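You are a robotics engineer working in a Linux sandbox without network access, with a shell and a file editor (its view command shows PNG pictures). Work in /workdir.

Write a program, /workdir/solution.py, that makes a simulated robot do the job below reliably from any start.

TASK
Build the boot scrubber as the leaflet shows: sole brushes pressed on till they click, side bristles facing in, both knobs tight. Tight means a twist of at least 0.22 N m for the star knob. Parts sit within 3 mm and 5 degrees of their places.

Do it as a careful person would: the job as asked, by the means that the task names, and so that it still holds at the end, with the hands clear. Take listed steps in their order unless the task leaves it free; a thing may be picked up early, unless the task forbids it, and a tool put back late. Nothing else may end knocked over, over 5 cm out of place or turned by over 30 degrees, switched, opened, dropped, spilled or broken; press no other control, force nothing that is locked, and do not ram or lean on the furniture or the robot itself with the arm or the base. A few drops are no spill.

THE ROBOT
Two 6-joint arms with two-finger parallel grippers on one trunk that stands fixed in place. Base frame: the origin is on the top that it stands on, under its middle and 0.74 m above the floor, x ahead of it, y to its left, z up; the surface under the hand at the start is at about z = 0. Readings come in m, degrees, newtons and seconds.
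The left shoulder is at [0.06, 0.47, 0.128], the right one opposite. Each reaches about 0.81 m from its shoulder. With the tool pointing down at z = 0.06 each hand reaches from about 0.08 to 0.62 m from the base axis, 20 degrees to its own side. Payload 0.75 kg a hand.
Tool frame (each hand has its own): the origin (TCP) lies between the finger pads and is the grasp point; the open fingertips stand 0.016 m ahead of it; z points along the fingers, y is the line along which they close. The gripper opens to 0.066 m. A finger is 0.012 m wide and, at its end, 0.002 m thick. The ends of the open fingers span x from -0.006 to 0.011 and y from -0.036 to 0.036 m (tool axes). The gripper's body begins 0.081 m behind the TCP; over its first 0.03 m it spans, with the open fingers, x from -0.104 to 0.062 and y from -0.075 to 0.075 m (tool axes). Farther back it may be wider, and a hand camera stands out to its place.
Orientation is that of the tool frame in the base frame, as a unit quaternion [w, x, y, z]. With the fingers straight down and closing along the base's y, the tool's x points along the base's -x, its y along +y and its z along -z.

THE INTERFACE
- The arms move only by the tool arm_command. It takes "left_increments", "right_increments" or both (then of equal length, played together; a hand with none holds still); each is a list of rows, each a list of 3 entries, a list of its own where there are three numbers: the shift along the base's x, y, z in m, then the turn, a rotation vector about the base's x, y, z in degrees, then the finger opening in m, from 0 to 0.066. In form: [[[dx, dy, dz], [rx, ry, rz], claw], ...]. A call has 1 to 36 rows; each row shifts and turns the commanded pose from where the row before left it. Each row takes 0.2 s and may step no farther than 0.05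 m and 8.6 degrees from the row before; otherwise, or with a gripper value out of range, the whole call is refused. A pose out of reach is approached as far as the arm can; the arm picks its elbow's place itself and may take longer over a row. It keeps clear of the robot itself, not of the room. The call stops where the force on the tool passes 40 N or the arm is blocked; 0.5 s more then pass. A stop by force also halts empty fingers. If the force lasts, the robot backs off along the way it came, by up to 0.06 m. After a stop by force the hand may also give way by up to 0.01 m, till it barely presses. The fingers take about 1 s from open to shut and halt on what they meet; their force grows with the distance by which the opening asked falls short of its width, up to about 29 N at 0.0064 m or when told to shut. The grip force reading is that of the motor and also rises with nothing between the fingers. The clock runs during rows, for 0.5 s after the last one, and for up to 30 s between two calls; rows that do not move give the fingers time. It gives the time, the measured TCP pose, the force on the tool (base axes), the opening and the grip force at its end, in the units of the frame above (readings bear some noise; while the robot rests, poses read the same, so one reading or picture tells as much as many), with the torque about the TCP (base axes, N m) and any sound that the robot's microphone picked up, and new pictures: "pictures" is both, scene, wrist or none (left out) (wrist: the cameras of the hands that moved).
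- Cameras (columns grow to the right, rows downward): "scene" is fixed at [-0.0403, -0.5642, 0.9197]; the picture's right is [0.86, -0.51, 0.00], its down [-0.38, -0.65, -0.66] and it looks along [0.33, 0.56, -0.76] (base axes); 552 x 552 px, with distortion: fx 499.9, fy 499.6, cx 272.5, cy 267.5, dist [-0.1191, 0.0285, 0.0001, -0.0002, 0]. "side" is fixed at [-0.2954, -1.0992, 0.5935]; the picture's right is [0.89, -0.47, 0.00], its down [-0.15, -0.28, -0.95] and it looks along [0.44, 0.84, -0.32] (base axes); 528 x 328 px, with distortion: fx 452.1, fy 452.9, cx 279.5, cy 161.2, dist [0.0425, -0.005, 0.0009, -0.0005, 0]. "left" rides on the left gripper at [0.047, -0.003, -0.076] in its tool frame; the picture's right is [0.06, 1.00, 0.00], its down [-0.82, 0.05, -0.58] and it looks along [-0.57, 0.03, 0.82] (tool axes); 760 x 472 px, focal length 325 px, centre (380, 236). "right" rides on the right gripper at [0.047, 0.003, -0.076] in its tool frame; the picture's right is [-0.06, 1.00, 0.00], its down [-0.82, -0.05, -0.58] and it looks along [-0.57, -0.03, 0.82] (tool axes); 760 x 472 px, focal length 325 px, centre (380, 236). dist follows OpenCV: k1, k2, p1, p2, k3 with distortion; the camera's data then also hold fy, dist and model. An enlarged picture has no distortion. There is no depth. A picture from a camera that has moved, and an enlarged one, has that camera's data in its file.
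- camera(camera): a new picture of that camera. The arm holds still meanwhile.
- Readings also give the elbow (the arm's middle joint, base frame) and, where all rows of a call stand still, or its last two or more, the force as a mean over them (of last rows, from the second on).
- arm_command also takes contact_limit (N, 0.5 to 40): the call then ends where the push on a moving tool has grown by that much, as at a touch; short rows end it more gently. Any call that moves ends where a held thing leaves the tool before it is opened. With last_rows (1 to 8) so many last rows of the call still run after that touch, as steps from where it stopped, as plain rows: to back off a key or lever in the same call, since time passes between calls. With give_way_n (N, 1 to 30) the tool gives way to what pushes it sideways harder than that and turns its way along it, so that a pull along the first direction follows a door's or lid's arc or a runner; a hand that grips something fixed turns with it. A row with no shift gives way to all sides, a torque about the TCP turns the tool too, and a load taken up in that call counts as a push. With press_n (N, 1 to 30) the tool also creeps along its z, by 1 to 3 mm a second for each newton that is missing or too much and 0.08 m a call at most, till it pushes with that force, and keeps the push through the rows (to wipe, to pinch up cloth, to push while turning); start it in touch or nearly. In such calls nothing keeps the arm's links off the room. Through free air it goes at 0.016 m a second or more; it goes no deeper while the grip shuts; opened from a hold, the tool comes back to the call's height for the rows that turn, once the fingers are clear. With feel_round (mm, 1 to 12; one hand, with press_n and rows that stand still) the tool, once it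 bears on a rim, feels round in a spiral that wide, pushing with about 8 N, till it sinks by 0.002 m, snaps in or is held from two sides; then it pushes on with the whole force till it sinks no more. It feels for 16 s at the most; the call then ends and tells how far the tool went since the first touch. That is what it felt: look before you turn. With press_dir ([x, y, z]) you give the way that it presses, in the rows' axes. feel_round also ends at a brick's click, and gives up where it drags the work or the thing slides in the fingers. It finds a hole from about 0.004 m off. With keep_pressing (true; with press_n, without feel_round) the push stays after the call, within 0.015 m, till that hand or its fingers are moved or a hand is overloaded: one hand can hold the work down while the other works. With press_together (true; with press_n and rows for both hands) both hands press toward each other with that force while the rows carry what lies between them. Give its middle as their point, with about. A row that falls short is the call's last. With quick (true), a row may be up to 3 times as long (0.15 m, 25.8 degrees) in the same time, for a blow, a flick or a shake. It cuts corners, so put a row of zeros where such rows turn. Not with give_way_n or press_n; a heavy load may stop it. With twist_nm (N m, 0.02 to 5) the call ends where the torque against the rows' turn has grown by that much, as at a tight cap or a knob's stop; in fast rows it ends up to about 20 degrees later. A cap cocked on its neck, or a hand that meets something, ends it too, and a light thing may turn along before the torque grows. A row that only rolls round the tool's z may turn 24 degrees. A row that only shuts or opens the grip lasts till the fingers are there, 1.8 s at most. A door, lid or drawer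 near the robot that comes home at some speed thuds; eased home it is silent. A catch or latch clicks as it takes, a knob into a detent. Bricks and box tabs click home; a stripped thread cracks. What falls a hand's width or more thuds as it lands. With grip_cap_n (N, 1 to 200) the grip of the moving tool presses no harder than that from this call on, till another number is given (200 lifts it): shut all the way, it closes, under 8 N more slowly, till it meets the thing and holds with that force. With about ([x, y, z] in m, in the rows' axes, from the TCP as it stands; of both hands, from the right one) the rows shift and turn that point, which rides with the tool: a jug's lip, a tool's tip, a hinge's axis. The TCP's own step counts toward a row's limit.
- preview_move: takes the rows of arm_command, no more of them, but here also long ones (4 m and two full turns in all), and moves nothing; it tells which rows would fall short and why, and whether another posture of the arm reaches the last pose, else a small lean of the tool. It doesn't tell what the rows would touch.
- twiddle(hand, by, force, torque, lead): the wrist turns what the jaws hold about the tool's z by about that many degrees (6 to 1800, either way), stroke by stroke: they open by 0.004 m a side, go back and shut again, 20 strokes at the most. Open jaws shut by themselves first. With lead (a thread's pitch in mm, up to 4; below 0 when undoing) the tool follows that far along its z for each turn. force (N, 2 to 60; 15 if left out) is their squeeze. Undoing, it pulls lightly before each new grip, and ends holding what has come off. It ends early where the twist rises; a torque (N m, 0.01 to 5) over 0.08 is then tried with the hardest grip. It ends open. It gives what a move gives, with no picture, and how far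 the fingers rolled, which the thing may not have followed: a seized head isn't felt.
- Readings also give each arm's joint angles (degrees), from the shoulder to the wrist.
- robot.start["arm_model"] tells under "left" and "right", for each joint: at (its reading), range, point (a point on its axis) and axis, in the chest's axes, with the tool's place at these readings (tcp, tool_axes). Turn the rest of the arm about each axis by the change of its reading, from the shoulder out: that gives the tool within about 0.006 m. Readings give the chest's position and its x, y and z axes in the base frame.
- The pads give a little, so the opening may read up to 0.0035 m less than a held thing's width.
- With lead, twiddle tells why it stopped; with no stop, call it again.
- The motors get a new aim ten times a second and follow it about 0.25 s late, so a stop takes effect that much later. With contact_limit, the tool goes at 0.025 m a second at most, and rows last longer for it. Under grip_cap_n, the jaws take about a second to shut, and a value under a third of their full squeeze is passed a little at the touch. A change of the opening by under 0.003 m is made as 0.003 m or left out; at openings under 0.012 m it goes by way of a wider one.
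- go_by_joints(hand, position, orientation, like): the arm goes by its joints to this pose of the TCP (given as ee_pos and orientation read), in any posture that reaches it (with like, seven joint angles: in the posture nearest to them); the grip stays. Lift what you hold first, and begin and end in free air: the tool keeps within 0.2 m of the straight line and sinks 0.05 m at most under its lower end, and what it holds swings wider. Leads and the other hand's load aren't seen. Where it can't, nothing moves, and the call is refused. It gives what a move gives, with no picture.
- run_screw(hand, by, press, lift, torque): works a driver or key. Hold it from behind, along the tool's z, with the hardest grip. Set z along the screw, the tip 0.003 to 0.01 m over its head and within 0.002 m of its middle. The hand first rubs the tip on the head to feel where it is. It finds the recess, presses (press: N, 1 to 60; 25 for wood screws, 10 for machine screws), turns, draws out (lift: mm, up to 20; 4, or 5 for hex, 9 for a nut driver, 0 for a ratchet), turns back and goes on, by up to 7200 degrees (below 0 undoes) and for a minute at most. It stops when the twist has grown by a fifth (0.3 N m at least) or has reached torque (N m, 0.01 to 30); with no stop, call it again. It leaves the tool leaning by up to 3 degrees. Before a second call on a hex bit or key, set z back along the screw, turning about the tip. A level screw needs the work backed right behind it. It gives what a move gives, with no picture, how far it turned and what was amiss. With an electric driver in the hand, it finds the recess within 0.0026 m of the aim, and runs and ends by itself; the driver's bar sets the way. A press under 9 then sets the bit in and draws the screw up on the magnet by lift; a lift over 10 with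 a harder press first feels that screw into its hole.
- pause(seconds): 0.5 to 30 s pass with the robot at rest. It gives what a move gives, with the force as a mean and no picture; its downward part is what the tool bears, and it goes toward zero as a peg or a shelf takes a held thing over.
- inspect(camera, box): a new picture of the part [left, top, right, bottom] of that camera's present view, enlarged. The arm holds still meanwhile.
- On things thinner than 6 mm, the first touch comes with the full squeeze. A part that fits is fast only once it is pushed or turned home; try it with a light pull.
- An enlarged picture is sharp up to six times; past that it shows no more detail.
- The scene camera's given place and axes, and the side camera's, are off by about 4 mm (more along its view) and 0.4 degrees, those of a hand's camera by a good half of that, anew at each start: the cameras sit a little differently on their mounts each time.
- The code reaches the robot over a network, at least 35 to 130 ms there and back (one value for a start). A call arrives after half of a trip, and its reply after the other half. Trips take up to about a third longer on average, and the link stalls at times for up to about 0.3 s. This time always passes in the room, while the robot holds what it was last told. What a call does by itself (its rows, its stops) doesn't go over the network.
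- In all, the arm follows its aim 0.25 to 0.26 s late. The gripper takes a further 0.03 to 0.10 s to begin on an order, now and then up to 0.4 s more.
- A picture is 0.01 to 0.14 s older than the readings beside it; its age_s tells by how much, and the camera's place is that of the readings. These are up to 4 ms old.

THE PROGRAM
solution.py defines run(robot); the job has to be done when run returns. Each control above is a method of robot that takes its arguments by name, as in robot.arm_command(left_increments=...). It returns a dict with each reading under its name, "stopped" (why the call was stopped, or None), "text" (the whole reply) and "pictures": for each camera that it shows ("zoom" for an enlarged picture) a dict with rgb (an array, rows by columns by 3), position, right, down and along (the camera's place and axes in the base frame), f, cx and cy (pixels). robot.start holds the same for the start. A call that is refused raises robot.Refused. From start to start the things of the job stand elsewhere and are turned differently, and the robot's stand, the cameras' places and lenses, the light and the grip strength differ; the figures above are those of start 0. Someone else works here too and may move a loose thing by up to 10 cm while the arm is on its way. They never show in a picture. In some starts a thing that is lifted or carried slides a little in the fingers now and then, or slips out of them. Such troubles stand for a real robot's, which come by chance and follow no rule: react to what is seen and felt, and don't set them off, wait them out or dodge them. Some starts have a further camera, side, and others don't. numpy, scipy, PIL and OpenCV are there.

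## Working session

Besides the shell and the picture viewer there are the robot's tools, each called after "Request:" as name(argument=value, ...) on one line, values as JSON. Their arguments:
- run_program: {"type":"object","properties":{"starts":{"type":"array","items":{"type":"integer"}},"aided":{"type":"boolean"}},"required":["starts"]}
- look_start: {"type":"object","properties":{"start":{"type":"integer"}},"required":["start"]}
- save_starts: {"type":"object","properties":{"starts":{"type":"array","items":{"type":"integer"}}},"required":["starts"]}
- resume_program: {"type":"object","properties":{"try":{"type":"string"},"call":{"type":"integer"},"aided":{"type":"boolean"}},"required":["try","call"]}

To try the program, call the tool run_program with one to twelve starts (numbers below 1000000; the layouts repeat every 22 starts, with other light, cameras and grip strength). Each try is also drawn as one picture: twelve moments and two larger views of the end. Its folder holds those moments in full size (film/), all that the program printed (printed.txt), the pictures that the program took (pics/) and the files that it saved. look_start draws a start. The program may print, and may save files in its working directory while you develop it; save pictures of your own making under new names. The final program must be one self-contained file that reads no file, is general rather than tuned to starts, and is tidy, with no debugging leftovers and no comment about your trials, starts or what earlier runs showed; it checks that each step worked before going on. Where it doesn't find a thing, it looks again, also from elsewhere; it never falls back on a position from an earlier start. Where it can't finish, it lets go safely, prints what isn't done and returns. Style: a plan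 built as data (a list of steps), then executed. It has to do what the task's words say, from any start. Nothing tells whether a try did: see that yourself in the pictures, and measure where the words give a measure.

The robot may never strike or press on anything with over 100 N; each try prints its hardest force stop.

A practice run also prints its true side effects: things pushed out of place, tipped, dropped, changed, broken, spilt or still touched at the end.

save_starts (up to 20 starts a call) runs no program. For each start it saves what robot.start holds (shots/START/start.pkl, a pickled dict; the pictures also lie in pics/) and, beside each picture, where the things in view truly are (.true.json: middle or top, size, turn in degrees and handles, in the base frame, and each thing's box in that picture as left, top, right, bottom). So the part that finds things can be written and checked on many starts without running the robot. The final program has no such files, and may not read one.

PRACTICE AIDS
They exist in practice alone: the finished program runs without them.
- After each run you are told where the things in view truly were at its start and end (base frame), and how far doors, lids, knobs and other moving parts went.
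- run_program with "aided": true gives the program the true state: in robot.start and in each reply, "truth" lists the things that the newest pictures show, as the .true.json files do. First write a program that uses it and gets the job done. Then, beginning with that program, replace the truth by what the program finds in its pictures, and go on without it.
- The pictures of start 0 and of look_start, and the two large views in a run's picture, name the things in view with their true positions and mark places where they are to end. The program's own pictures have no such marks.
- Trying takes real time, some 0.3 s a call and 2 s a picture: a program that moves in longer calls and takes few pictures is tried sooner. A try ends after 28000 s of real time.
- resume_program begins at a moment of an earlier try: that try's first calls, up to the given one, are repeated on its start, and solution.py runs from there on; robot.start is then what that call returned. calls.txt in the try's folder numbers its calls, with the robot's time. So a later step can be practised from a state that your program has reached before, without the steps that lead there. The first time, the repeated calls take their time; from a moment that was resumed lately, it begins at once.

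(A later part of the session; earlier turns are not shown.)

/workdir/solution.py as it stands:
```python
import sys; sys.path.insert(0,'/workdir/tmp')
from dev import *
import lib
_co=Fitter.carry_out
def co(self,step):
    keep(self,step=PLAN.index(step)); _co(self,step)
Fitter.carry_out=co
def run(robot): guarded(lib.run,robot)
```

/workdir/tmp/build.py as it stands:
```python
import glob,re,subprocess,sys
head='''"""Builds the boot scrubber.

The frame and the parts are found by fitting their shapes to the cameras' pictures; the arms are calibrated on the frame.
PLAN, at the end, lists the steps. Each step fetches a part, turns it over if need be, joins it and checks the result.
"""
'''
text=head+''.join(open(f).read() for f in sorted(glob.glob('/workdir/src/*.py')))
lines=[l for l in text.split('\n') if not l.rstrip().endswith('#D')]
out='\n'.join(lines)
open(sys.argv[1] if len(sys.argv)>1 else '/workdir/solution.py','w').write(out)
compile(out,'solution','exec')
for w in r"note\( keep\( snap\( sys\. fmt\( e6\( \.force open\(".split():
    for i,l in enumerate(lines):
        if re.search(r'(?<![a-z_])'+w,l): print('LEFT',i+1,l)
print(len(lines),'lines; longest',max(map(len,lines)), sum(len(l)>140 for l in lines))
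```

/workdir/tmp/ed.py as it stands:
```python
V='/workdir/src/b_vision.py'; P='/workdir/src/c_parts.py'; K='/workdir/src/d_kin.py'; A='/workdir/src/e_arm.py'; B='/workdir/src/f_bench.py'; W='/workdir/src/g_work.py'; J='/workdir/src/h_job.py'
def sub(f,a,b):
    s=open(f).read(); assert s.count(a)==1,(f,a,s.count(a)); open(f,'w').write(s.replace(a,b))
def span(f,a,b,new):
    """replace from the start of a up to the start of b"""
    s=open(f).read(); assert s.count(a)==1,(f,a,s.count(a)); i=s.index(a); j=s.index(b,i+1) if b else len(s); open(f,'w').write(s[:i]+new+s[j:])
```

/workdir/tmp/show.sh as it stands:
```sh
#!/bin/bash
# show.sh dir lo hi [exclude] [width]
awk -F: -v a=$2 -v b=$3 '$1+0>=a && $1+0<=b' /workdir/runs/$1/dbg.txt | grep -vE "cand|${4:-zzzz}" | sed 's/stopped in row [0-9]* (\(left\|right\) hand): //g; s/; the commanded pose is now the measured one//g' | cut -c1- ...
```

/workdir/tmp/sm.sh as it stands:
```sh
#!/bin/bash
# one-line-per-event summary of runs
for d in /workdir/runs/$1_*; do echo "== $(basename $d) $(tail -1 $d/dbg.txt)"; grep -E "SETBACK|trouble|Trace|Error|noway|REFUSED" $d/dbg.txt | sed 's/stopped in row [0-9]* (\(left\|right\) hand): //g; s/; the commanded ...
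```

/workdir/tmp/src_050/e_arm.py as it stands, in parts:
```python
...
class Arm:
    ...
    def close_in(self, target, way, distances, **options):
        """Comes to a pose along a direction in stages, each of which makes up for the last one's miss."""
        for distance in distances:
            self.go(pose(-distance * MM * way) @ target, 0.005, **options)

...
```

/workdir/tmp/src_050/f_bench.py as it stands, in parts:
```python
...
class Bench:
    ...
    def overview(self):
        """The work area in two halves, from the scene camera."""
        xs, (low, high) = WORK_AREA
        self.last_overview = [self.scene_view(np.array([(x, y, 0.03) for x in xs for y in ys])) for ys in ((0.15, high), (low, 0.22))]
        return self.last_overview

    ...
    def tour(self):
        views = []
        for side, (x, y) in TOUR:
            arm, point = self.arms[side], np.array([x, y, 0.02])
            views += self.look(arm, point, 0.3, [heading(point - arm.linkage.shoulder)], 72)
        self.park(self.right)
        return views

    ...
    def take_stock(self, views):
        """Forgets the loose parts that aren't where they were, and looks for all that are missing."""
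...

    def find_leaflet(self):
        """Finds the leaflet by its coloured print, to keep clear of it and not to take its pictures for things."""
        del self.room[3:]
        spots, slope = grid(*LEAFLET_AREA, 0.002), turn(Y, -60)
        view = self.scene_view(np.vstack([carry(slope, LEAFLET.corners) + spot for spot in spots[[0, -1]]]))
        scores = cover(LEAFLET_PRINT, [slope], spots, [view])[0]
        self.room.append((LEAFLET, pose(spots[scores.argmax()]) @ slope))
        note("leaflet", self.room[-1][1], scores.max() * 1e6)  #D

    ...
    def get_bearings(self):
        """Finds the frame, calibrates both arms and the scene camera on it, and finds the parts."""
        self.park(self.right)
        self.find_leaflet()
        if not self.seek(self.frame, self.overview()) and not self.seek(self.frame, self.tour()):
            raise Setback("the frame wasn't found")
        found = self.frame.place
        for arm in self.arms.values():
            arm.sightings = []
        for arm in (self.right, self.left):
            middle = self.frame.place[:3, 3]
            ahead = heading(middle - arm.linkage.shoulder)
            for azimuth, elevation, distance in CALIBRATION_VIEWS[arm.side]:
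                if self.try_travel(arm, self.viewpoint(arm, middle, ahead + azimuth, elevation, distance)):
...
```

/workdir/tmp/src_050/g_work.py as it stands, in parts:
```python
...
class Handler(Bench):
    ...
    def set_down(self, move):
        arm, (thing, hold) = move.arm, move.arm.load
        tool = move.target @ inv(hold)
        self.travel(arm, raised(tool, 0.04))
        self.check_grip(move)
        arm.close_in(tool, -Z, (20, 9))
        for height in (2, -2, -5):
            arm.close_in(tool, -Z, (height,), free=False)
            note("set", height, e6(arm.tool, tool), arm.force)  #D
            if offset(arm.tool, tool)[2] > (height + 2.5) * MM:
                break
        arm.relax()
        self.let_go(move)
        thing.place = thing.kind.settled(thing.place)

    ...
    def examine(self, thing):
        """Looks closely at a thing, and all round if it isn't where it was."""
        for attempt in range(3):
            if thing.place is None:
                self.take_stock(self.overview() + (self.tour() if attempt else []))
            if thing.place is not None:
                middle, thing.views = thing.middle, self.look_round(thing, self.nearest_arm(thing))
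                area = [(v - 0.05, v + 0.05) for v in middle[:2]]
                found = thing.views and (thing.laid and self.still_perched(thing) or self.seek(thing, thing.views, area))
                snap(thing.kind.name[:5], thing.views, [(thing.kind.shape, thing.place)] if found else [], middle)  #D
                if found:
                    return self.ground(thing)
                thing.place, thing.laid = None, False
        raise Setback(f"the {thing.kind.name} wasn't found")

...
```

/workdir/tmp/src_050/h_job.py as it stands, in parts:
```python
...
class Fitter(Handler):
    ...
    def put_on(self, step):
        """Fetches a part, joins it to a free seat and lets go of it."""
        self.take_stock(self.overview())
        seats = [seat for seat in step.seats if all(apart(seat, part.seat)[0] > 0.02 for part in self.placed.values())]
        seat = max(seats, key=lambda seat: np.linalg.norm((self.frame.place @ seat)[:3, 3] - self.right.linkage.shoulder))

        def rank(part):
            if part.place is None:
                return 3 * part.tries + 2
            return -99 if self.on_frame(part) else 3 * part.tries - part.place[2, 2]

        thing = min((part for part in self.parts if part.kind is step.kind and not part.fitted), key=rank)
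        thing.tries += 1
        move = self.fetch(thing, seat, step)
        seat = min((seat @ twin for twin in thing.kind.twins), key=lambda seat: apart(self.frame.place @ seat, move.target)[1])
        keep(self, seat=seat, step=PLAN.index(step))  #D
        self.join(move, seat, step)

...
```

View /workdir/runs/051_start124/s102_black.jpg

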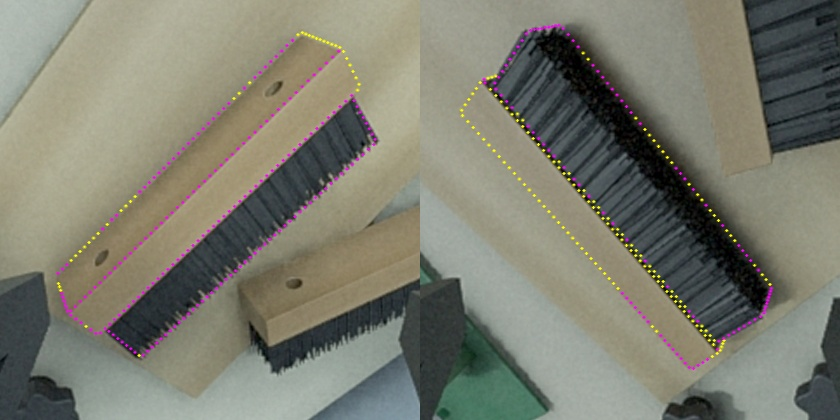

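```bash
cd /workdir/tmp; cat > e51.py <<'E'
from ed import *
sub(B,'''    def find_leaflet(self):''','''    def survey(self, thorough=False):
        """Takes stock by the scene camera; by the hands' cameras too after a setback, or if a part is still missing."""
        if not (thorough or self.setbacks):
            self.take_stock(self.overview())
        if thorough or self.setbacks or any(part.place is None for part in self.parts):
            self.take_stock(self.tour() + self.overview())

    def find_leaflet(self):''')
sub(B,'''        self.find_leaflet()
        self.take_stock(self.tour() + self.overview())
''','''        self.find_leaflet()
        self.survey(thorough=True)
''')
sub(W,'self.take_stock(self.overview() + (self.tour() if attempt else []))','self.survey(thorough=attempt > 0)')
sub(J,'        self.take_stock(self.overview())\n','        self.survey()\n')
sub(W,'arm.close_in(tool, -Z, (20, 9))\n        for height','arm.close_in(tool, -Z, (20, 9), contact_limit=20)\n        for height')
E
python e51.py; cd ..; for d in runs/04[467]_* runs/05[01]_*; do n=$(grep -E "seek .* None" $d/dbg.txt | wc -l); [ $n -gt 0 ] && echo $(basename $d) $(grep -E "seek .* None" $d/dbg.txt | awk '{split($1,a,":"); printf "%s:%s ", a[1], $3}' | cut -c1-150); done
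```

```text
047_start116 330:mud 337:mud 366:mud 381:mud 400:mud 406:mud 408:mud 423:mud 442:mud 448:mud 454:mud 469:mud 494:mud 496:mud 511:mud 530:mud 536:mud 538:mud 563:mu
051_start124 59:black 98:black 133:black
```

```bash
cd /workdir; python tmp/build.py /tmp/sol.py; rm -rf tmp/src_052; cp -r src tmp/src_052
```

```text
2030 lines; longest 138 0
```

Request:
run_program(starts=[130,131,132,139,147])

```text
start 130: the program ran to its end; ended at 1608 s after 651 calls; force stops 0; side effects: none; picture: runs/052_start130/film.png
truly, at the start (base frame, m): scrubber frame middle [0.292, 0.118, 0.061], turned -90.0 degrees; mud bar middle [0.453, 0.068, 0.038], turned -100.0 degrees; blue side brush middle [0.295, -0.146, 0.033], turned 154.0 degrees; blue side brush middle [0.126, -0.196, 0.032], turned -74.0 degrees; black sole brush middle [0.263, 0.355, 0.031], turned -86.0 degrees; yellow sole brush middle [0.268, 0.291, 0.031], turned -86.0 degrees; black sole brush middle [0.278, 0.485, 0.021], turned 94.0 degrees; star knob middle [0.471, 0.465, 0.015], turned -83.0 degrees; star knob middle [0.465, 0.213, 0.015], turned -1.0 degrees; yellow glove cap middle [0.4, -0.385, 0.036], turned -90.0 degrees; blower unit middle [0.316, -0.6, 0.043], turned -90.0 degrees; blue filter cover middle [0.26, -0.348, 0.022], turned -90.0 degrees; orange boot nozzle middle [0.383, -0.311, 0.048], turned -90.0 degrees; short tube middle [0.475, -0.385, 0.052], turned -90.0 degrees; sole brush board middle [0.303, 0.358, 0.004], turned -86.0 degrees; long tube middle [0.475, -0.311, 0.082], turned -90.0 degrees
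truly, at the end (base frame, m): scrubber frame middle [0.292, 0.118, 0.061], turned -90.0 degrees; mud bar middle [0.205, 0.118, 0.038], turned -90.0 degrees; blue side brush middle [0.31, 0.202, 0.085], turned 89.0 degrees; blue side brush middle [0.31, 0.034, 0.085], turned -90.0 degrees; black sole brush middle [0.31, 0.168, 0.031], turned -90.0 degrees; yellow sole brush middle [0.31, 0.118, 0.031], turned -90.0 degrees; black sole brush middle [0.31, 0.068, 0.031], turned -90.0 degrees; star knob middle [0.31, 0.018, 0.124], turned 16.0 degrees; star knob middle [0.31, 0.218, 0.124], turned -40.0 degrees; sole brush board middle [0.303, 0.358, 0.004], turned -86.0 degrees; air filter middle [0.26, -0.892, 0.019], turned 0.0 degrees; handle board middle [0.26, -1.08, 0.074], turned 0.0 degrees; long green panel middle [0.26, -1.12, 0.029], turned 0.0 degrees; orange boot nozzle middle [0.383, -0.889, 0.048], turned -90.0 degrees; filter board middle [0.36, -0.852, 0.012], turned -90.0 degrees; long green panel middle [0.26, -1.16, 0.029], turned 0.0 degrees
Done: yellow sole brush on the middle pins
Setback: the part isn't held as it should be
Setback: the black sole brush has moved
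Done: first black sole brush on outer pins
Done: second black sole brush on outer pins
Done: mud bar in its slots
Done: first side brush on its stud
Done: second side brush on its stud
Done: first star knob tight
Done: second star knob tight

start 131: the program ran to its end; ended at 1436 s after 582 calls; force stops 0; side effects: none; picture: runs/052_start131/film.png
truly, at the start (base frame, m): scrubber frame middle [0.246, 0.139, 0.061], turned -175.0 degrees; mud bar middle [0.444, 0.106, 0.038], turned -92.0 degrees; blue side brush middle [0.28, -0.076, 0.033], turned -76.0 degrees; blue side brush middle [0.302, -0.162, 0.033], turned -76.0 degrees; black sole brush middle [0.29, 0.355, 0.031], turned -90.0 degrees; yellow sole brush middle [0.442, 0.487, 0.022], turned 108.0 degrees; black sole brush middle [0.302, 0.517, 0.017], turned 106.0 degrees; star knob middle [0.523, 0.44, 0.015], turned 54.0 degrees; star knob middle [0.488, 0.289, 0.015], turned -147.0 degrees; yellow glove cap middle [0.4, -0.385, 0.036], turned -90.0 degrees; blower unit middle [0.316, -0.6, 0.043], turned -90.0 degrees; sole brush board middle [0.33, 0.355, 0.004], turned -90.0 degrees; blue filter cover middle [0.26, -0.348, 0.022], turned -90.0 degrees; orange boot nozzle middle [0.383, -0.311, 0.048], turned -90.0 degrees; short tube middle [0.475, -0.385, 0.052], turned -90.0 degrees; long tube middle [0.475, -0.311, 0.082], turned -90.0 degrees
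truly, at the end (base frame, m): scrubber frame middle [0.246, 0.139, 0.061], turned -175.0 degrees; mud bar middle [0.237, 0.227, 0.038], turned -175.0 degrees; blue side brush middle [0.33, 0.128, 0.085], turned 3.0 degrees; blue side brush middle [0.164, 0.114, 0.085], turned -177.0 degrees; black sole brush middle [0.297, 0.125, 0.031], turned -175.0 degrees; yellow sole brush middle [0.247, 0.121, 0.031], turned -175.0 degrees; black sole brush middle [0.197, 0.117, 0.031], turned -175.0 degrees; star knob middle [0.347, 0.129, 0.124], turned -7.0 degrees; star knob middle [0.148, 0.113, 0.124], turned 113.0 degrees; sole brush board middle [0.33, 0.355, 0.004], turned -90.0 degrees; air filter middle [0.26, -0.892, 0.019], turned 0.0 degrees; handle board middle [0.26, -1.08, 0.074], turned 0.0 degrees; long green panel middle [0.26, -1.12, 0.029], turned 0.0 degrees; orange boot nozzle middle [0.383, -0.889, 0.048], turned -90.0 degrees; filter board middle [0.36, -0.852, 0.012], turned -90.0 degrees; long green panel middle [0.26, -1.16, 0.029], turned 0.0 degrees
Done: yellow sole brush on the middle pins
Done: first black sole brush on outer pins
Done: second black sole brush on outer pins
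Done: mud bar in its slots
Done: first side brush on its stud
Done: second side brush on its stud
Done: first star knob tight
Done: second star knob tight

start 132: the program ran to its end; ended at 1850 s after 749 calls; force stops 0; side effects: none; picture: runs/052_start132/film.png
truly, at the start (base frame, m): scrubber frame middle [0.295, 0.108, 0.061], turned -92.0 degrees; mud bar middle [0.443, 0.147, 0.038], turned -89.0 degrees; blue side brush middle [0.326, -0.104, 0.032], turned -91.0 degrees; blue side brush middle [0.194, -0.197, 0.033], turned 106.0 degrees; black sole brush middle [0.284, 0.353, 0.031], turned -94.0 degrees; yellow sole brush middle [0.364, 0.505, 0.017], turned 84.0 degrees; black sole brush middle [0.288, 0.417, 0.031], turned -94.0 degrees; star knob middle [0.276, 0.293, 0.023], turned -114.0 degrees; star knob middle [0.548, 0.401, 0.015], turned 140.0 degrees; yellow glove cap middle [0.4, -0.385, 0.036], turned -90.0 degrees; blower unit middle [0.316, -0.6, 0.043], turned -90.0 degrees; blue filter cover middle [0.26, -0.348, 0.022], turned -90.0 degrees; orange boot nozzle middle [0.383, -0.311, 0.048], turned -90.0 degrees; short tube middle [0.475, -0.385, 0.052], turned -90.0 degrees; long tube middle [0.475, -0.311, 0.082], turned -90.0 degrees; cover board middle [0.36, -0.348, 0.012], turned -90.0 degrees
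truly, at the end (base frame, m): scrubber frame middle [0.295, 0.108, 0.061], turned -92.0 degrees; mud bar middle [0.207, 0.112, 0.038], turned -92.0 degrees; blue side brush middle [0.315, 0.192, 0.085], turned 89.0 degrees; blue side brush middle [0.309, 0.025, 0.085], turned -90.0 degrees; black sole brush middle [0.314, 0.158, 0.031], turned -92.0 degrees; yellow sole brush middle [0.313, 0.108, 0.031], turned -92.0 degrees; black sole brush middle [0.311, 0.058, 0.031], turned -92.0 degrees; star knob middle [0.31, 0.008, 0.124], turned -165.0 degrees; star knob middle [0.315, 0.208, 0.124], turned 78.0 degrees; sole brush board middle [0.324, 0.35, 0.004], turned -94.0 degrees; air filter middle [0.26, -0.892, 0.019], turned 0.0 degrees; handle board middle [0.26, -1.08, 0.074], turned 0.0 degrees; bar holder middle [0.442, 0.147, 0.011], turned -89.0 degrees; long green panel middle [0.26, -1.12, 0.029], turned 0.0 degrees; orange boot nozzle middle [0.383, -0.889, 0.048], turned -90.0 degrees; filter board middle [0.36, -0.852, 0.012], turned -90.0 degrees
Done: yellow sole brush on the middle pins
Done: first black sole brush on outer pins
Setback: the part isn't held as it should be
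Setback: the left arm was stopped: stopped in row 6 (left hand): the held thing left the tool; the commanded pose is now the measured one
Done: second black sole brush on outer pins
Done: mud bar in its slots
Setback: the right arm was stopped: stopped in row 8 (right hand): the held thing left the tool; the commanded pose is now the measured one
Setback: the side brush has moved
Done: first side brush on its stud
Setback: the right arm was stopped: stopped in row 5 (right hand): the held thing left the tool; the commanded pose is now the measured one
Done: second side brush on its stud
Done: first star knob tight
Done: second star knob tight

start 139: the program ran to its end; ended at 2143 s after 948 calls; force stops 0; side effects: wj scrub frame is still touched; picture: runs/052_start139/film.png
truly, at the start (base frame, m): scrubber frame middle [0.216, 0.093, 0.061], turned 180.0 degrees; mud bar middle [0.433, 0.009, 0.038], turned -79.0 degrees; blue side brush middle [0.292, -0.1, 0.033], turned 58.0 degrees; blue side brush middle [0.232, -0.186, 0.033], turned -111.0 degrees; black sole brush middle [0.472, 0.492, 0.017], turned 105.0 degrees; yellow sole brush middle [0.492, 0.344, 0.017], turned 177.0 degrees; black sole brush middle [0.244, 0.386, 0.025], turned 73.0 degrees; star knob middle [0.36, 0.347, 0.023], turned -72.0 degrees; star knob middle [0.293, 0.285, 0.023], turned -149.0 degrees; sole brush board middle [0.334, 0.346, 0.004], turned -91.0 degrees; yellow glove cap middle [0.4, -0.385, 0.036], turned -90.0 degrees; blower unit middle [0.316, -0.6, 0.043], turned -90.0 degrees; blue filter cover middle [0.26, -0.348, 0.022], turned -90.0 degrees; orange boot nozzle middle [0.383, -0.311, 0.048], turned -90.0 degrees; short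 tube middle [0.475, -0.385, 0.052], turned -90.0 degrees; long tube middle [0.475, -0.311, 0.082], turned -90.0 degrees
truly, at the end (base frame, m): scrubber frame middle [0.179, 0.09, 0.081], turned -179.0 degrees; mud bar middle [0.175, 0.177, 0.059], turned -179.0 degrees; blue side brush middle [0.101, 0.071, 0.12], turned -179.0 degrees; blue side brush middle [0.267, 0.073, 0.09], turned 1.0 degrees; black sole brush middle [0.223, 0.072, 0.043], turned -179.0 degrees; yellow sole brush middle [0.174, 0.072, 0.052], turned 1.0 degrees; black sole brush middle [0.125, 0.071, 0.06], turned 1.0 degrees; star knob middle [0.289, 0.073, 0.126], turned -131.0 degrees; star knob middle [0.093, 0.07, 0.169], turned 137.0 degrees; sole brush board middle [0.334, 0.346, 0.004], turned -91.0 degrees; air filter middle [0.26, -0.892, 0.019], turned 0.0 degrees; handle board middle [0.26, -1.08, 0.074], turned 0.0 degrees; long green panel middle [0.26, -1.12, 0.029], turned 0.0 degrees; orange boot nozzle middle [0.383, -0.889, 0.048], turned -90.0 degrees; filter board middle [0.36, -0.852, 0.012], turned -90.0 degrees; yellow glove cap middle [0.4, -0.815, 0.036], turned -90.0 degrees
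Done: yellow sole brush on the middle pins
Done: first black sole brush on outer pins
Setback: the part isn't held as it should be
Setback: the part isn't held as it should be
Done: second black sole brush on outer pins
Done: mud bar in its slots
Done: first side brush on its stud
Setback: the part isn't held as it should be
Setback: the side brush wouldn't go on
Done: second side brush on its stud
Done: first star knob tight
Setback: the star knob isn't in its place
Setback: the star knob wouldn't go on
Setback: the star knob wouldn't go on
Setback: the frame wasn't found
Setback: the frame wasn't found
Setback: the frame wasn't found
Setback: the frame wasn't found
Setback: the frame wasn't found
Not done: second star knob tight

start 147: the program ran to its end; ended at 1598 s after 644 calls; force stops 0; side effects: none; picture: runs/052_start147/film.png
truly, at the start (base frame, m): scrubber frame middle [0.269, 0.097, 0.061], turned 0.0 degrees; mud bar middle [0.451, 0.108, 0.038], turned -78.0 degrees; blue side brush middle [0.394, -0.09, 0.033], turned -89.0 degrees; blue side brush middle [0.395, -0.178, 0.033], turned -89.0 degrees; black sole brush middle [0.288, 0.494, 0.017], turned -113.0 degrees; yellow sole brush middle [0.513, 0.424, 0.017], turned -31.0 degrees; black sole brush middle [0.255, 0.389, 0.031], turned -87.0 degrees; star knob middle [0.199, 0.322, 0.023], turned -144.0 degrees; star knob middle [0.49, 0.284, 0.015], turned -69.0 degrees; yellow glove cap middle [0.4, -0.385, 0.036], turned -90.0 degrees; blower unit middle [0.316, -0.6, 0.043], turned -90.0 degrees; blue filter cover middle [0.26, -0.348, 0.022], turned -90.0 degrees; orange boot nozzle middle [0.383, -0.311, 0.048], turned -90.0 degrees; short tube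 middle [0.475, -0.385, 0.052], turned -90.0 degrees; long tube middle [0.475, -0.311, 0.082], turned -90.0 degrees; cover board middle [0.36, -0.348, 0.012], turned -90.0 degrees
truly, at the end (base frame, m): scrubber frame middle [0.269, 0.097, 0.061], turned 0.0 degrees; mud bar middle [0.27, 0.009, 0.038], turned 180.0 degrees; blue side brush middle [0.353, 0.115, 0.085], turned -1.0 degrees; blue side brush middle [0.185, 0.115, 0.085], turned 180.0 degrees; black sole brush middle [0.319, 0.115, 0.031], turned 180.0 degrees; yellow sole brush middle [0.269, 0.115, 0.031], turned 180.0 degrees; black sole brush middle [0.219, 0.116, 0.031], turned -180.0 degrees; star knob middle [0.169, 0.116, 0.124], turned 168.0 degrees; star knob middle [0.369, 0.115, 0.124], turned -134.0 degrees; sole brush board middle [0.299, 0.328, 0.004], turned -87.0 degrees; air filter middle [0.26, -0.892, 0.019], turned 0.0 degrees; handle board middle [0.26, -1.08, 0.074], turned 0.0 degrees; long green panel middle [0.26, -1.12, 0.029], turned 0.0 degrees; orange boot nozzle middle [0.383, -0.889, 0.048], turned -90.0 degrees; filter board middle [0.36, -0.852, 0.012], turned -90.0 degrees; long green panel middle [0.26, -1.16, 0.029], turned 0.0 degrees
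Done: yellow sole brush on the middle pins
Setback: the black sole brush has moved
Done: first black sole brush on outer pins
Done: second black sole brush on outer pins
Done: mud bar in its slots
Done: first side brush on its stud
Done: second side brush on its stud
Done: first star knob tight
Done: second star knob tight
```

```bash
cd /workdir; tmp/sm.sh 052; grep -c leant runs/052_*/dbg.txt
```

```text
== 052_start130 651:1608 real 1.29e+03 cpu 121
109:264 trouble the left arm was stopped: the held thing left the tool
109:264 SETBACK the part isn't held as it should be
166:388 SETBACK the black sole brush has moved
== 052_start131 582:1436 real 1.16e+03 cpu 94.7
== 052_start132 749:1850 real 1.44e+03 cpu 161
214:488 trouble the left arm was stopped: the held thing left the tool
214:488 SETBACK the part isn't held as it should be
246:558 SETBACK the left arm was stopped: the held thing left the tool
368:842 SETBACK the right arm was stopped: the held thing left the tool
420:992 SETBACK the side brush has moved
492:1158 SETBACK the right arm was stopped: the held thing left the tool
== 052_start139 948:2126 real 1.79e+03 cpu 211
287:636 trouble the left arm was stopped: the held thing left the tool
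287:636 SETBACK the part isn't held as it should be
343:775 trouble the left arm was stopped: the held thing left the tool
343:775 SETBACK the part isn't held as it should be
504:1151 trouble the right arm was stopped: the held thing left the tool
504:1151 SETBACK the part isn't held as it should be
607:1387 SETBACK the side brush wouldn't go on
812:1918 SETBACK the star knob isn't in its place
== 052_start147 644:1598 real 1.3e+03 cpu 106
149:340 SETBACK the black sole brush has moved
runs/052_start130/dbg.txt:0
runs/052_start131/dbg.txt:0
runs/052_start132/dbg.txt:0
runs/052_start139/dbg.txt:0
runs/052_start147/dbg.txt:0
```

```bash
cd /workdir; tmp/show.sh 052_start139 500 625 "preview|in step|stock| frame |route|stage|over" 150 | head -64
```

```text
500:1145 at grip [-0.29 0.63 -2.12 -2.77 -1.84 1.54] [0.50 0.40 1.10]
501:1147 shut 0.0536 0.054 [-1.40 1.10 5.50] [0.29 1.00 1.73 0.21 -0.22 -0.15]
502:1149 lifted 0.0536 [0.00 -0.40 -3.10]
502:1149 KEPT 5 seat step
504:1151    ! arm_command the held thing left the tool the held thing left the tool (stopped in row 5 (right hand))
504:1151 trouble the right arm was stopped: the held thing left the tool
504:1151 SETBACK the part isn't held as it should be
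509:1165 KEPT 5 step
525:1200 seek side brush <296.8 -85.9 32.1|y-36.0 t1.8>
530:1218 seek side brush <295.9 -86.4 31.7|y-35.7 t0.8>
530:1218 ground 0 [5.88 6.10 6.37 6.37] <295.9 -86.4 31.7|y-35.7 t0.8>
530:1218 plan side brush 56 1.4 right <16.0 -1.0 17.9|y180.0 t168.0> <116.6 78.8 84.7|y90.0 t0.2> 0.066 0.065
532:1223 pre <295.5 -86.4 32.0|y-35.6 t0.8> (0.946 0.94 0.896) [-0.41 0.06 0.31 0.02 -0.07 0.03]
535:1229 at grip [-0.34 0.10 -1.43 -7.69 3.37 2.95] [0.70 1.00 0.90]
536:1230 shut 0.0536 0.054 [-0.20 0.50 5.70] [0.49 -0.67 0.57 0.30 0.07 0.01]
537:1232 lifted 0.0536 [-0.20 -0.20 -2.50]
537:1232 KEPT 5 seat step
543:1242 measure (0 0.69 0.184) [0.70 -2.48 -0.98 0.04 0.02 0.03] (0.903 0.938) [0.75 -0.70 -2.19 0.08 -0.73 0.00]
547:1248 lower 55.2 [-1.13 -0.02 63.8 0.83 -0.07 0.24] [1.30 3.10 4.10] 0.0536
548:1256    ! arm_command it sank and bears again, or is held from two sides the right tool went since the first touch: [-0.0001, 0.0003, -0.0127] | i
548:1256 felt [-0.92 0.17 51.3 2.78 -0.23 0.13] [-0.20 -1.30 -0.40] 0.0536
549:1260 slid 6 0 [-1.22 -0.04 50.7 2.78 -0.09 0.31] [-0.30 -3.10 -0.70] 0.0536
550:1264 slid 6 0 [-1.02 0.16 50.1 2.29 0.36 0.83] [0.20 -3.70 8.40] 0.0536
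551:1268 slid 8 0.7 [-0.73 0.04 49.2 2.29 0.83 1.04] [0.40 -2.90 8.20] 0.0536
552:1272 slid 8 1.3 [-0.52 0.04 46.6 1.72 1.10 0.82] [0.60 -2.30 4.40] 0.0536
553:1277 slid 12 1.3 [-1.29 -1.42 15.0 0.34 1.23 0.58] [0.60 0.00 5.00] 0.0536
554:1279 eased [-1.29 -1.52 14.9 0.26 1.32 0.42] [-0.80 -0.30 4.30]
562:1288 measure (0.00801 0.706 0.0846) [3.54 1.49 -1.37 0.13 -0.00 -0.03] (0.913 0.938) [-0.37 -0.67 -2.01 0.01 -0.89 -0.22]
566:1296 lower 55.2 [-0.17 0.82 65.5 0.96 -0.01 0.01] [0.90 4.10 7.30] 0.0536
567:1307    ! arm_command it sank and bears again, or is held from two sides the right tool went since the first touch: [-0.003, -0.0076, -0.0621] | i
567:1307 felt [-3.29 -6.72 3.52 4.38 -0.63 -0.28] [0.20 -2.00 5.50] 0.0536
575:1316 measure (0 0.713 0.00819) [-0.55 1.86 -0.68 0.17 0.06 0.06] (0.922 0.938) [-0.47 0.96 -0.37 -0.46 3.99 0.19]
579:1323 lower 55.2 [-0.44 0.07 65.3 0.94 -0.18 0.00] [0.70 4.30 4.10] 0.0536
580:1335    ! arm_command it sank and bears again, or is held from two sides the right tool went since the first touch: [0.0004, -0.0065, -0.062] | it
580:1335 felt [-0.38 -6.34 3.34 4.39 0.31 -1.00] [0.90 1.50 1.80] 0.0536
588:1345 measure (0 0.693 0.0202) [3.10 1.39 -0.80 0.13 0.01 0.01] (0.892 0.939) [0.86 -0.81 -0.88 0.04 2.94 0.24]
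592:1352 lower 55.2 [0.80 0.68 66.0 1.31 -0.13 0.00] [1.20 0.80 10.1] 0.0536
593:1361    ! arm_command None the right tool went since the first touch: [0.0075, -0.0071, -0.0004] (the right tool went since the first touch)
593:1361 felt [8.26 -6.27 65.4 1.70 -0.13 -0.47] [2.00 6.80 7.60] 0.0536
601:1369 measure (0.269 0.663 0.0165) [3.06 0.50 -0.51 0.12 0.03 0.02] (0.899 0.941) [0.25 -0.42 -0.40 -0.21 2.76 0.19]
605:1376 lower 55.2 [0.68 0.71 65.5 1.12 -0.13 -0.37] [0.50 -0.10 11.1] 0.0536
606:1386    ! arm_command it sank and bears again, or is held from two sides the right tool went since the first touch: [-0.0025, 0.0065, -0.0052] | i
606:1386 felt [-1.57 7.20 60.5 1.62 0.45 0.07] [-0.50 -1.20 -0.40] 0.0536
607:1387 SETBACK the side brush wouldn't go on
612:1402 set 2 [-0.30 0.86 2.71 0.16 0.07 0.12] [-2.50 1.10 3.60]
613:1403 set -2 [-0.41 0.86 1.81 0.29 0.03 0.03] [-4.30 0.40 15.0]
615:1406 let go <295.6 -86.0 33.2|y-35.6 t1.4> [0.20 -1.30 -0.90] 0
620:1422 KEPT 5 step
```

```bash
cd /workdir; tmp/show.sh 052_start139 760 930 "preview|in step|stock|route|stage" 150 | head -84
```

```text
760:1817 back [0.12 0.15 1.20]
762:1822    ! arm_command the torque grew by the amount asked the torque grew by the amount asked (stopped in row 13 (left hand))
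762:1822 stroke 9.59 [0.02 0.25 0.99] [1.90 -2.40 3.30] -0.25 0.0344 stopped in row 13 (left hand):
763:1823 nip 9.59 0.299
764:1824 nip 12.3 0.359
765:1826 nip 15.2 0.4
766:1827 nip 17.8 0.481
776:1853 measure (0.893 0.623 0.819) [-2.20 -4.25 -0.54 0.01 0.08 0.00] (0.758 0.567 0.774) [0.17 0.27 -7.10 1.04 0.15 3.57]
776:1853 SEAT star knob 0.757 [-0.12 0.58 0.47 0.03 -0.38 -12.4]
776:1853 KEPT 7 step
777:1853 frame 0.78 [0.07 0.29 -0.03 0.02 0.00 0.03]
783:1861 seek star knob <289.4 285.4 5.2|y121.4 t3.3>
783:1861 ground 0.00758 [4.50 4.53 4.53 4.54] <289.3 285.2 7.9|y121.6 t3.4>
783:1861 plan star knob 6 -0.2 left <0.0 0.0 30.0|y90.0 t180.0> <116.6 79.4 109.3|y90.1 t0.1> 0.058 0.047
785:1865 pre <290.2 286.0 7.3|y121.8 t3.2> (0.884 0.789 0.829) [0.86 0.80 -0.56 -0.23 -0.05 0.21]
788:1870 at grip [0.15 -0.65 -0.42 -1.41 -2.76 2.81] [-0.30 -0.30 1.60]
789:1872 shut 0.0344 0.036 [-0.10 -1.90 7.30] [0.09 -0.48 0.21 0.23 0.06 -0.16]
790:1874 lifted 0.0344 [-0.30 0.70 -2.90]
790:1874 KEPT 7 seat step
791:1874 frame 0.79 [-0.04 0.21 -0.03 0.02 -0.01 -0.01]
796:1880 measure (0.839 0.752 0.847) [-2.46 -6.40 0.78 -0.15 0.02 -0.10] (0.81 0.653) [2.18 -0.07 1.93 0.85 5.11 0.27]
799:1886 over [-0.16 -1.34 20.5 -0.29 -0.11 -0.15]
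800:1888 lower 6 [1.49 -0.10 7.18 -0.06 -0.25 -0.14] [1.80 1.10 11.4] 0.0344
801:1891 started 40 [1.30 -0.72 6.12 3.40 0.39 -38.7] [1.80 0.70 10.3] 0.128
803:1896 let go <115.9 74.3 116.3|y50.8 t3.2> [-0.10 -0.70 0.30] 3
812:1918 measure (0.125 0.56 0.772) [-1.66 -1.52 -0.81 -0.00 -0.02 0.02] (0.656 0.775 0.776) [1.69 1.48 2.25 3.05 -0.54 -0.41]
812:1918 SEAT star knob 0.787 [0.61 5.28 10.1 -0.01 0.07 20.4]
812:1918 SETBACK the star knob isn't in its place
812:1918 KEPT 7 step
813:1918 frame 0.786 [-0.30 -0.24 -0.03 -0.01 -0.02 -0.04]
832:1961 perched 0.762 <114.8 73.3 115.4|y51.2 t1.4>
832:1961 ground 0.00748 [114.9 114.9 115.0 115.0] <114.8 73.3 115.4|y51.2 t1.4>
832:1961 plan star knob 6 -0.4 left <0.0 0.0 30.0|y150.0 t180.0> <116.2 79.5 109.2|y30.0 t0.2> 0.058 0.047
834:1965 pre <115.3 74.1 115.5|y51.0 t1.4> (0.89 0.708 0.788) [0.52 0.77 0.01 0.02 -0.22 -0.24]
837:1970 at grip [0.56 0.23 -1.27 1.61 2.58 -1.82] [-0.20 -0.60 2.30]
838:1972 shut 0.0344 0.036 [-0.20 -4.00 7.50] [-0.21 -0.04 -0.01 -0.17 0.21 0.12]
839:1974 lifted 0.0344 [5.70 3.90 -27.4]
839:1974 KEPT 7 seat step
840:1974 frame 0.206 [5.64 2.27 0.01 0.00 0.02 -2.08]
843:1974 frame 0.241 [5.84 25.1 0.52 0.03 0.19 -2.00]
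843:1974 trouble the frame wasn't found
845:1980 frame 0.208 [5.40 2.60 0.01 0.00 -0.00 -1.87]
848:1980 frame 0.0695 [-0.93 23.7 0.52 0.02 0.19 -7.34]
848:1980 trouble the frame wasn't found
850:1985 frame 0.207 [5.44 1.29 0.01 0.01 0.00 -1.84]
853:1985 frame 0.0567 [-1.71 24.6 0.52 0.02 0.16 -6.72]
853:1985 trouble the frame wasn't found
855:1990 frame 0.211 [5.34 3.03 0.01 0.00 0.01 -1.90]
858:1990 frame 0.11 [3.85 25.5 0.52 0.02 0.18 -4.23]
858:1990 trouble the frame wasn't found
860:1996 frame 0.214 [5.13 2.92 0.01 -0.00 0.01 -1.89]
863:1996 frame 0.232 [5.05 25.0 0.53 0.03 0.19 -2.01]
863:1996 trouble the frame wasn't found
864:2001 SETBACK the star knob wouldn't go on
868:2008 set 2 [-17.9 -4.61 11.0 -1.85 1.87 -1.21] [-15.3 -3.90 -6.90]
870:2011 let go <96.6 68.6 125.0|y49.9 t2.0> [0.60 -1.90 -0.90] 3
874:2021 KEPT 7 step
875:2021 frame 0.41 [1.66 -5.03 -0.01 -0.05 -0.01 0.62]
894:2064 perched 0.87 <92.5 68.4 115.1|y47.9 t2.6>
894:2064 ground 0.00747 [114.5 114.5 114.6 114.6] <92.5 68.4 115.1|y47.9 t2.6>
894:2064 plan star knob 6 -0.3 left <0.0 0.0 30.0|y30.0 t180.0> <118.1 73.5 109.2|y30.6 t0.2> 0.058 0.047
896:2072 pre <92.9 68.3 115.3|y48.0 t2.1> (0.856 0.838 0.792) [0.48 -0.12 0.22 -0.42 0.34 0.15]
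899:2078 at grip [0.49 -0.23 -0.64 0.94 -3.51 3.50] [0.30 -0.30 1.90]
900:2079 shut 0.0344 0.036 [0.90 -1.70 5.60] [-0.11 0.23 -0.58 -0.19 -0.07 -0.03]
901:2082 lifted 0.0356 [4.40 5.30 -30.0]
901:2082 KEPT 7 seat step
902:2082 frame 0.041 [-5.60 4.40 0.00 -0.00 0.01 0.83]
905:2082 frame 0.144 [-34.0 25.2 0.53 0.08 0.20 -11.1]
905:2082 trouble the frame wasn't found
907:2087 frame 0.05 [-6.71 4.79 -0.00 0.00 -0.00 0.26]
910:2087 frame 0.143 [-21.8 29.5 0.53 0.05 0.19 -3.19]
910:2087 trouble the frame wasn't found
912:2094 frame 0.0496 [-6.80 4.52 0.00 0.00 0.00 0.48]
915:2094 frame 0.133 [-21.6 28.9 0.53 0.06 0.19 -2.90]
915:2094 trouble the frame wasn't found
917:2099 frame 0.0422 [-6.11 4.52 -0.00 -0.00 -0.00 0.93]
920:2099 frame 0.154 [-26.8 27.1 0.53 0.07 0.19 -6.53]
920:2099 trouble the frame wasn't found
922:2105 frame 0.0472 [-6.25 3.89 -0.00 -0.00 -0.01 0.20]
925:2105 frame 0.101 [-22.2 28.3 0.53 0.06 0.18 -3.26]
925:2105 trouble the frame wasn't found
926:2111 SETBACK the star knob wouldn't go on
929:2117    ! arm_command the force on the tool changed by as much as was asked; the commanded pose now lies on the row's line, as far along as the to
```

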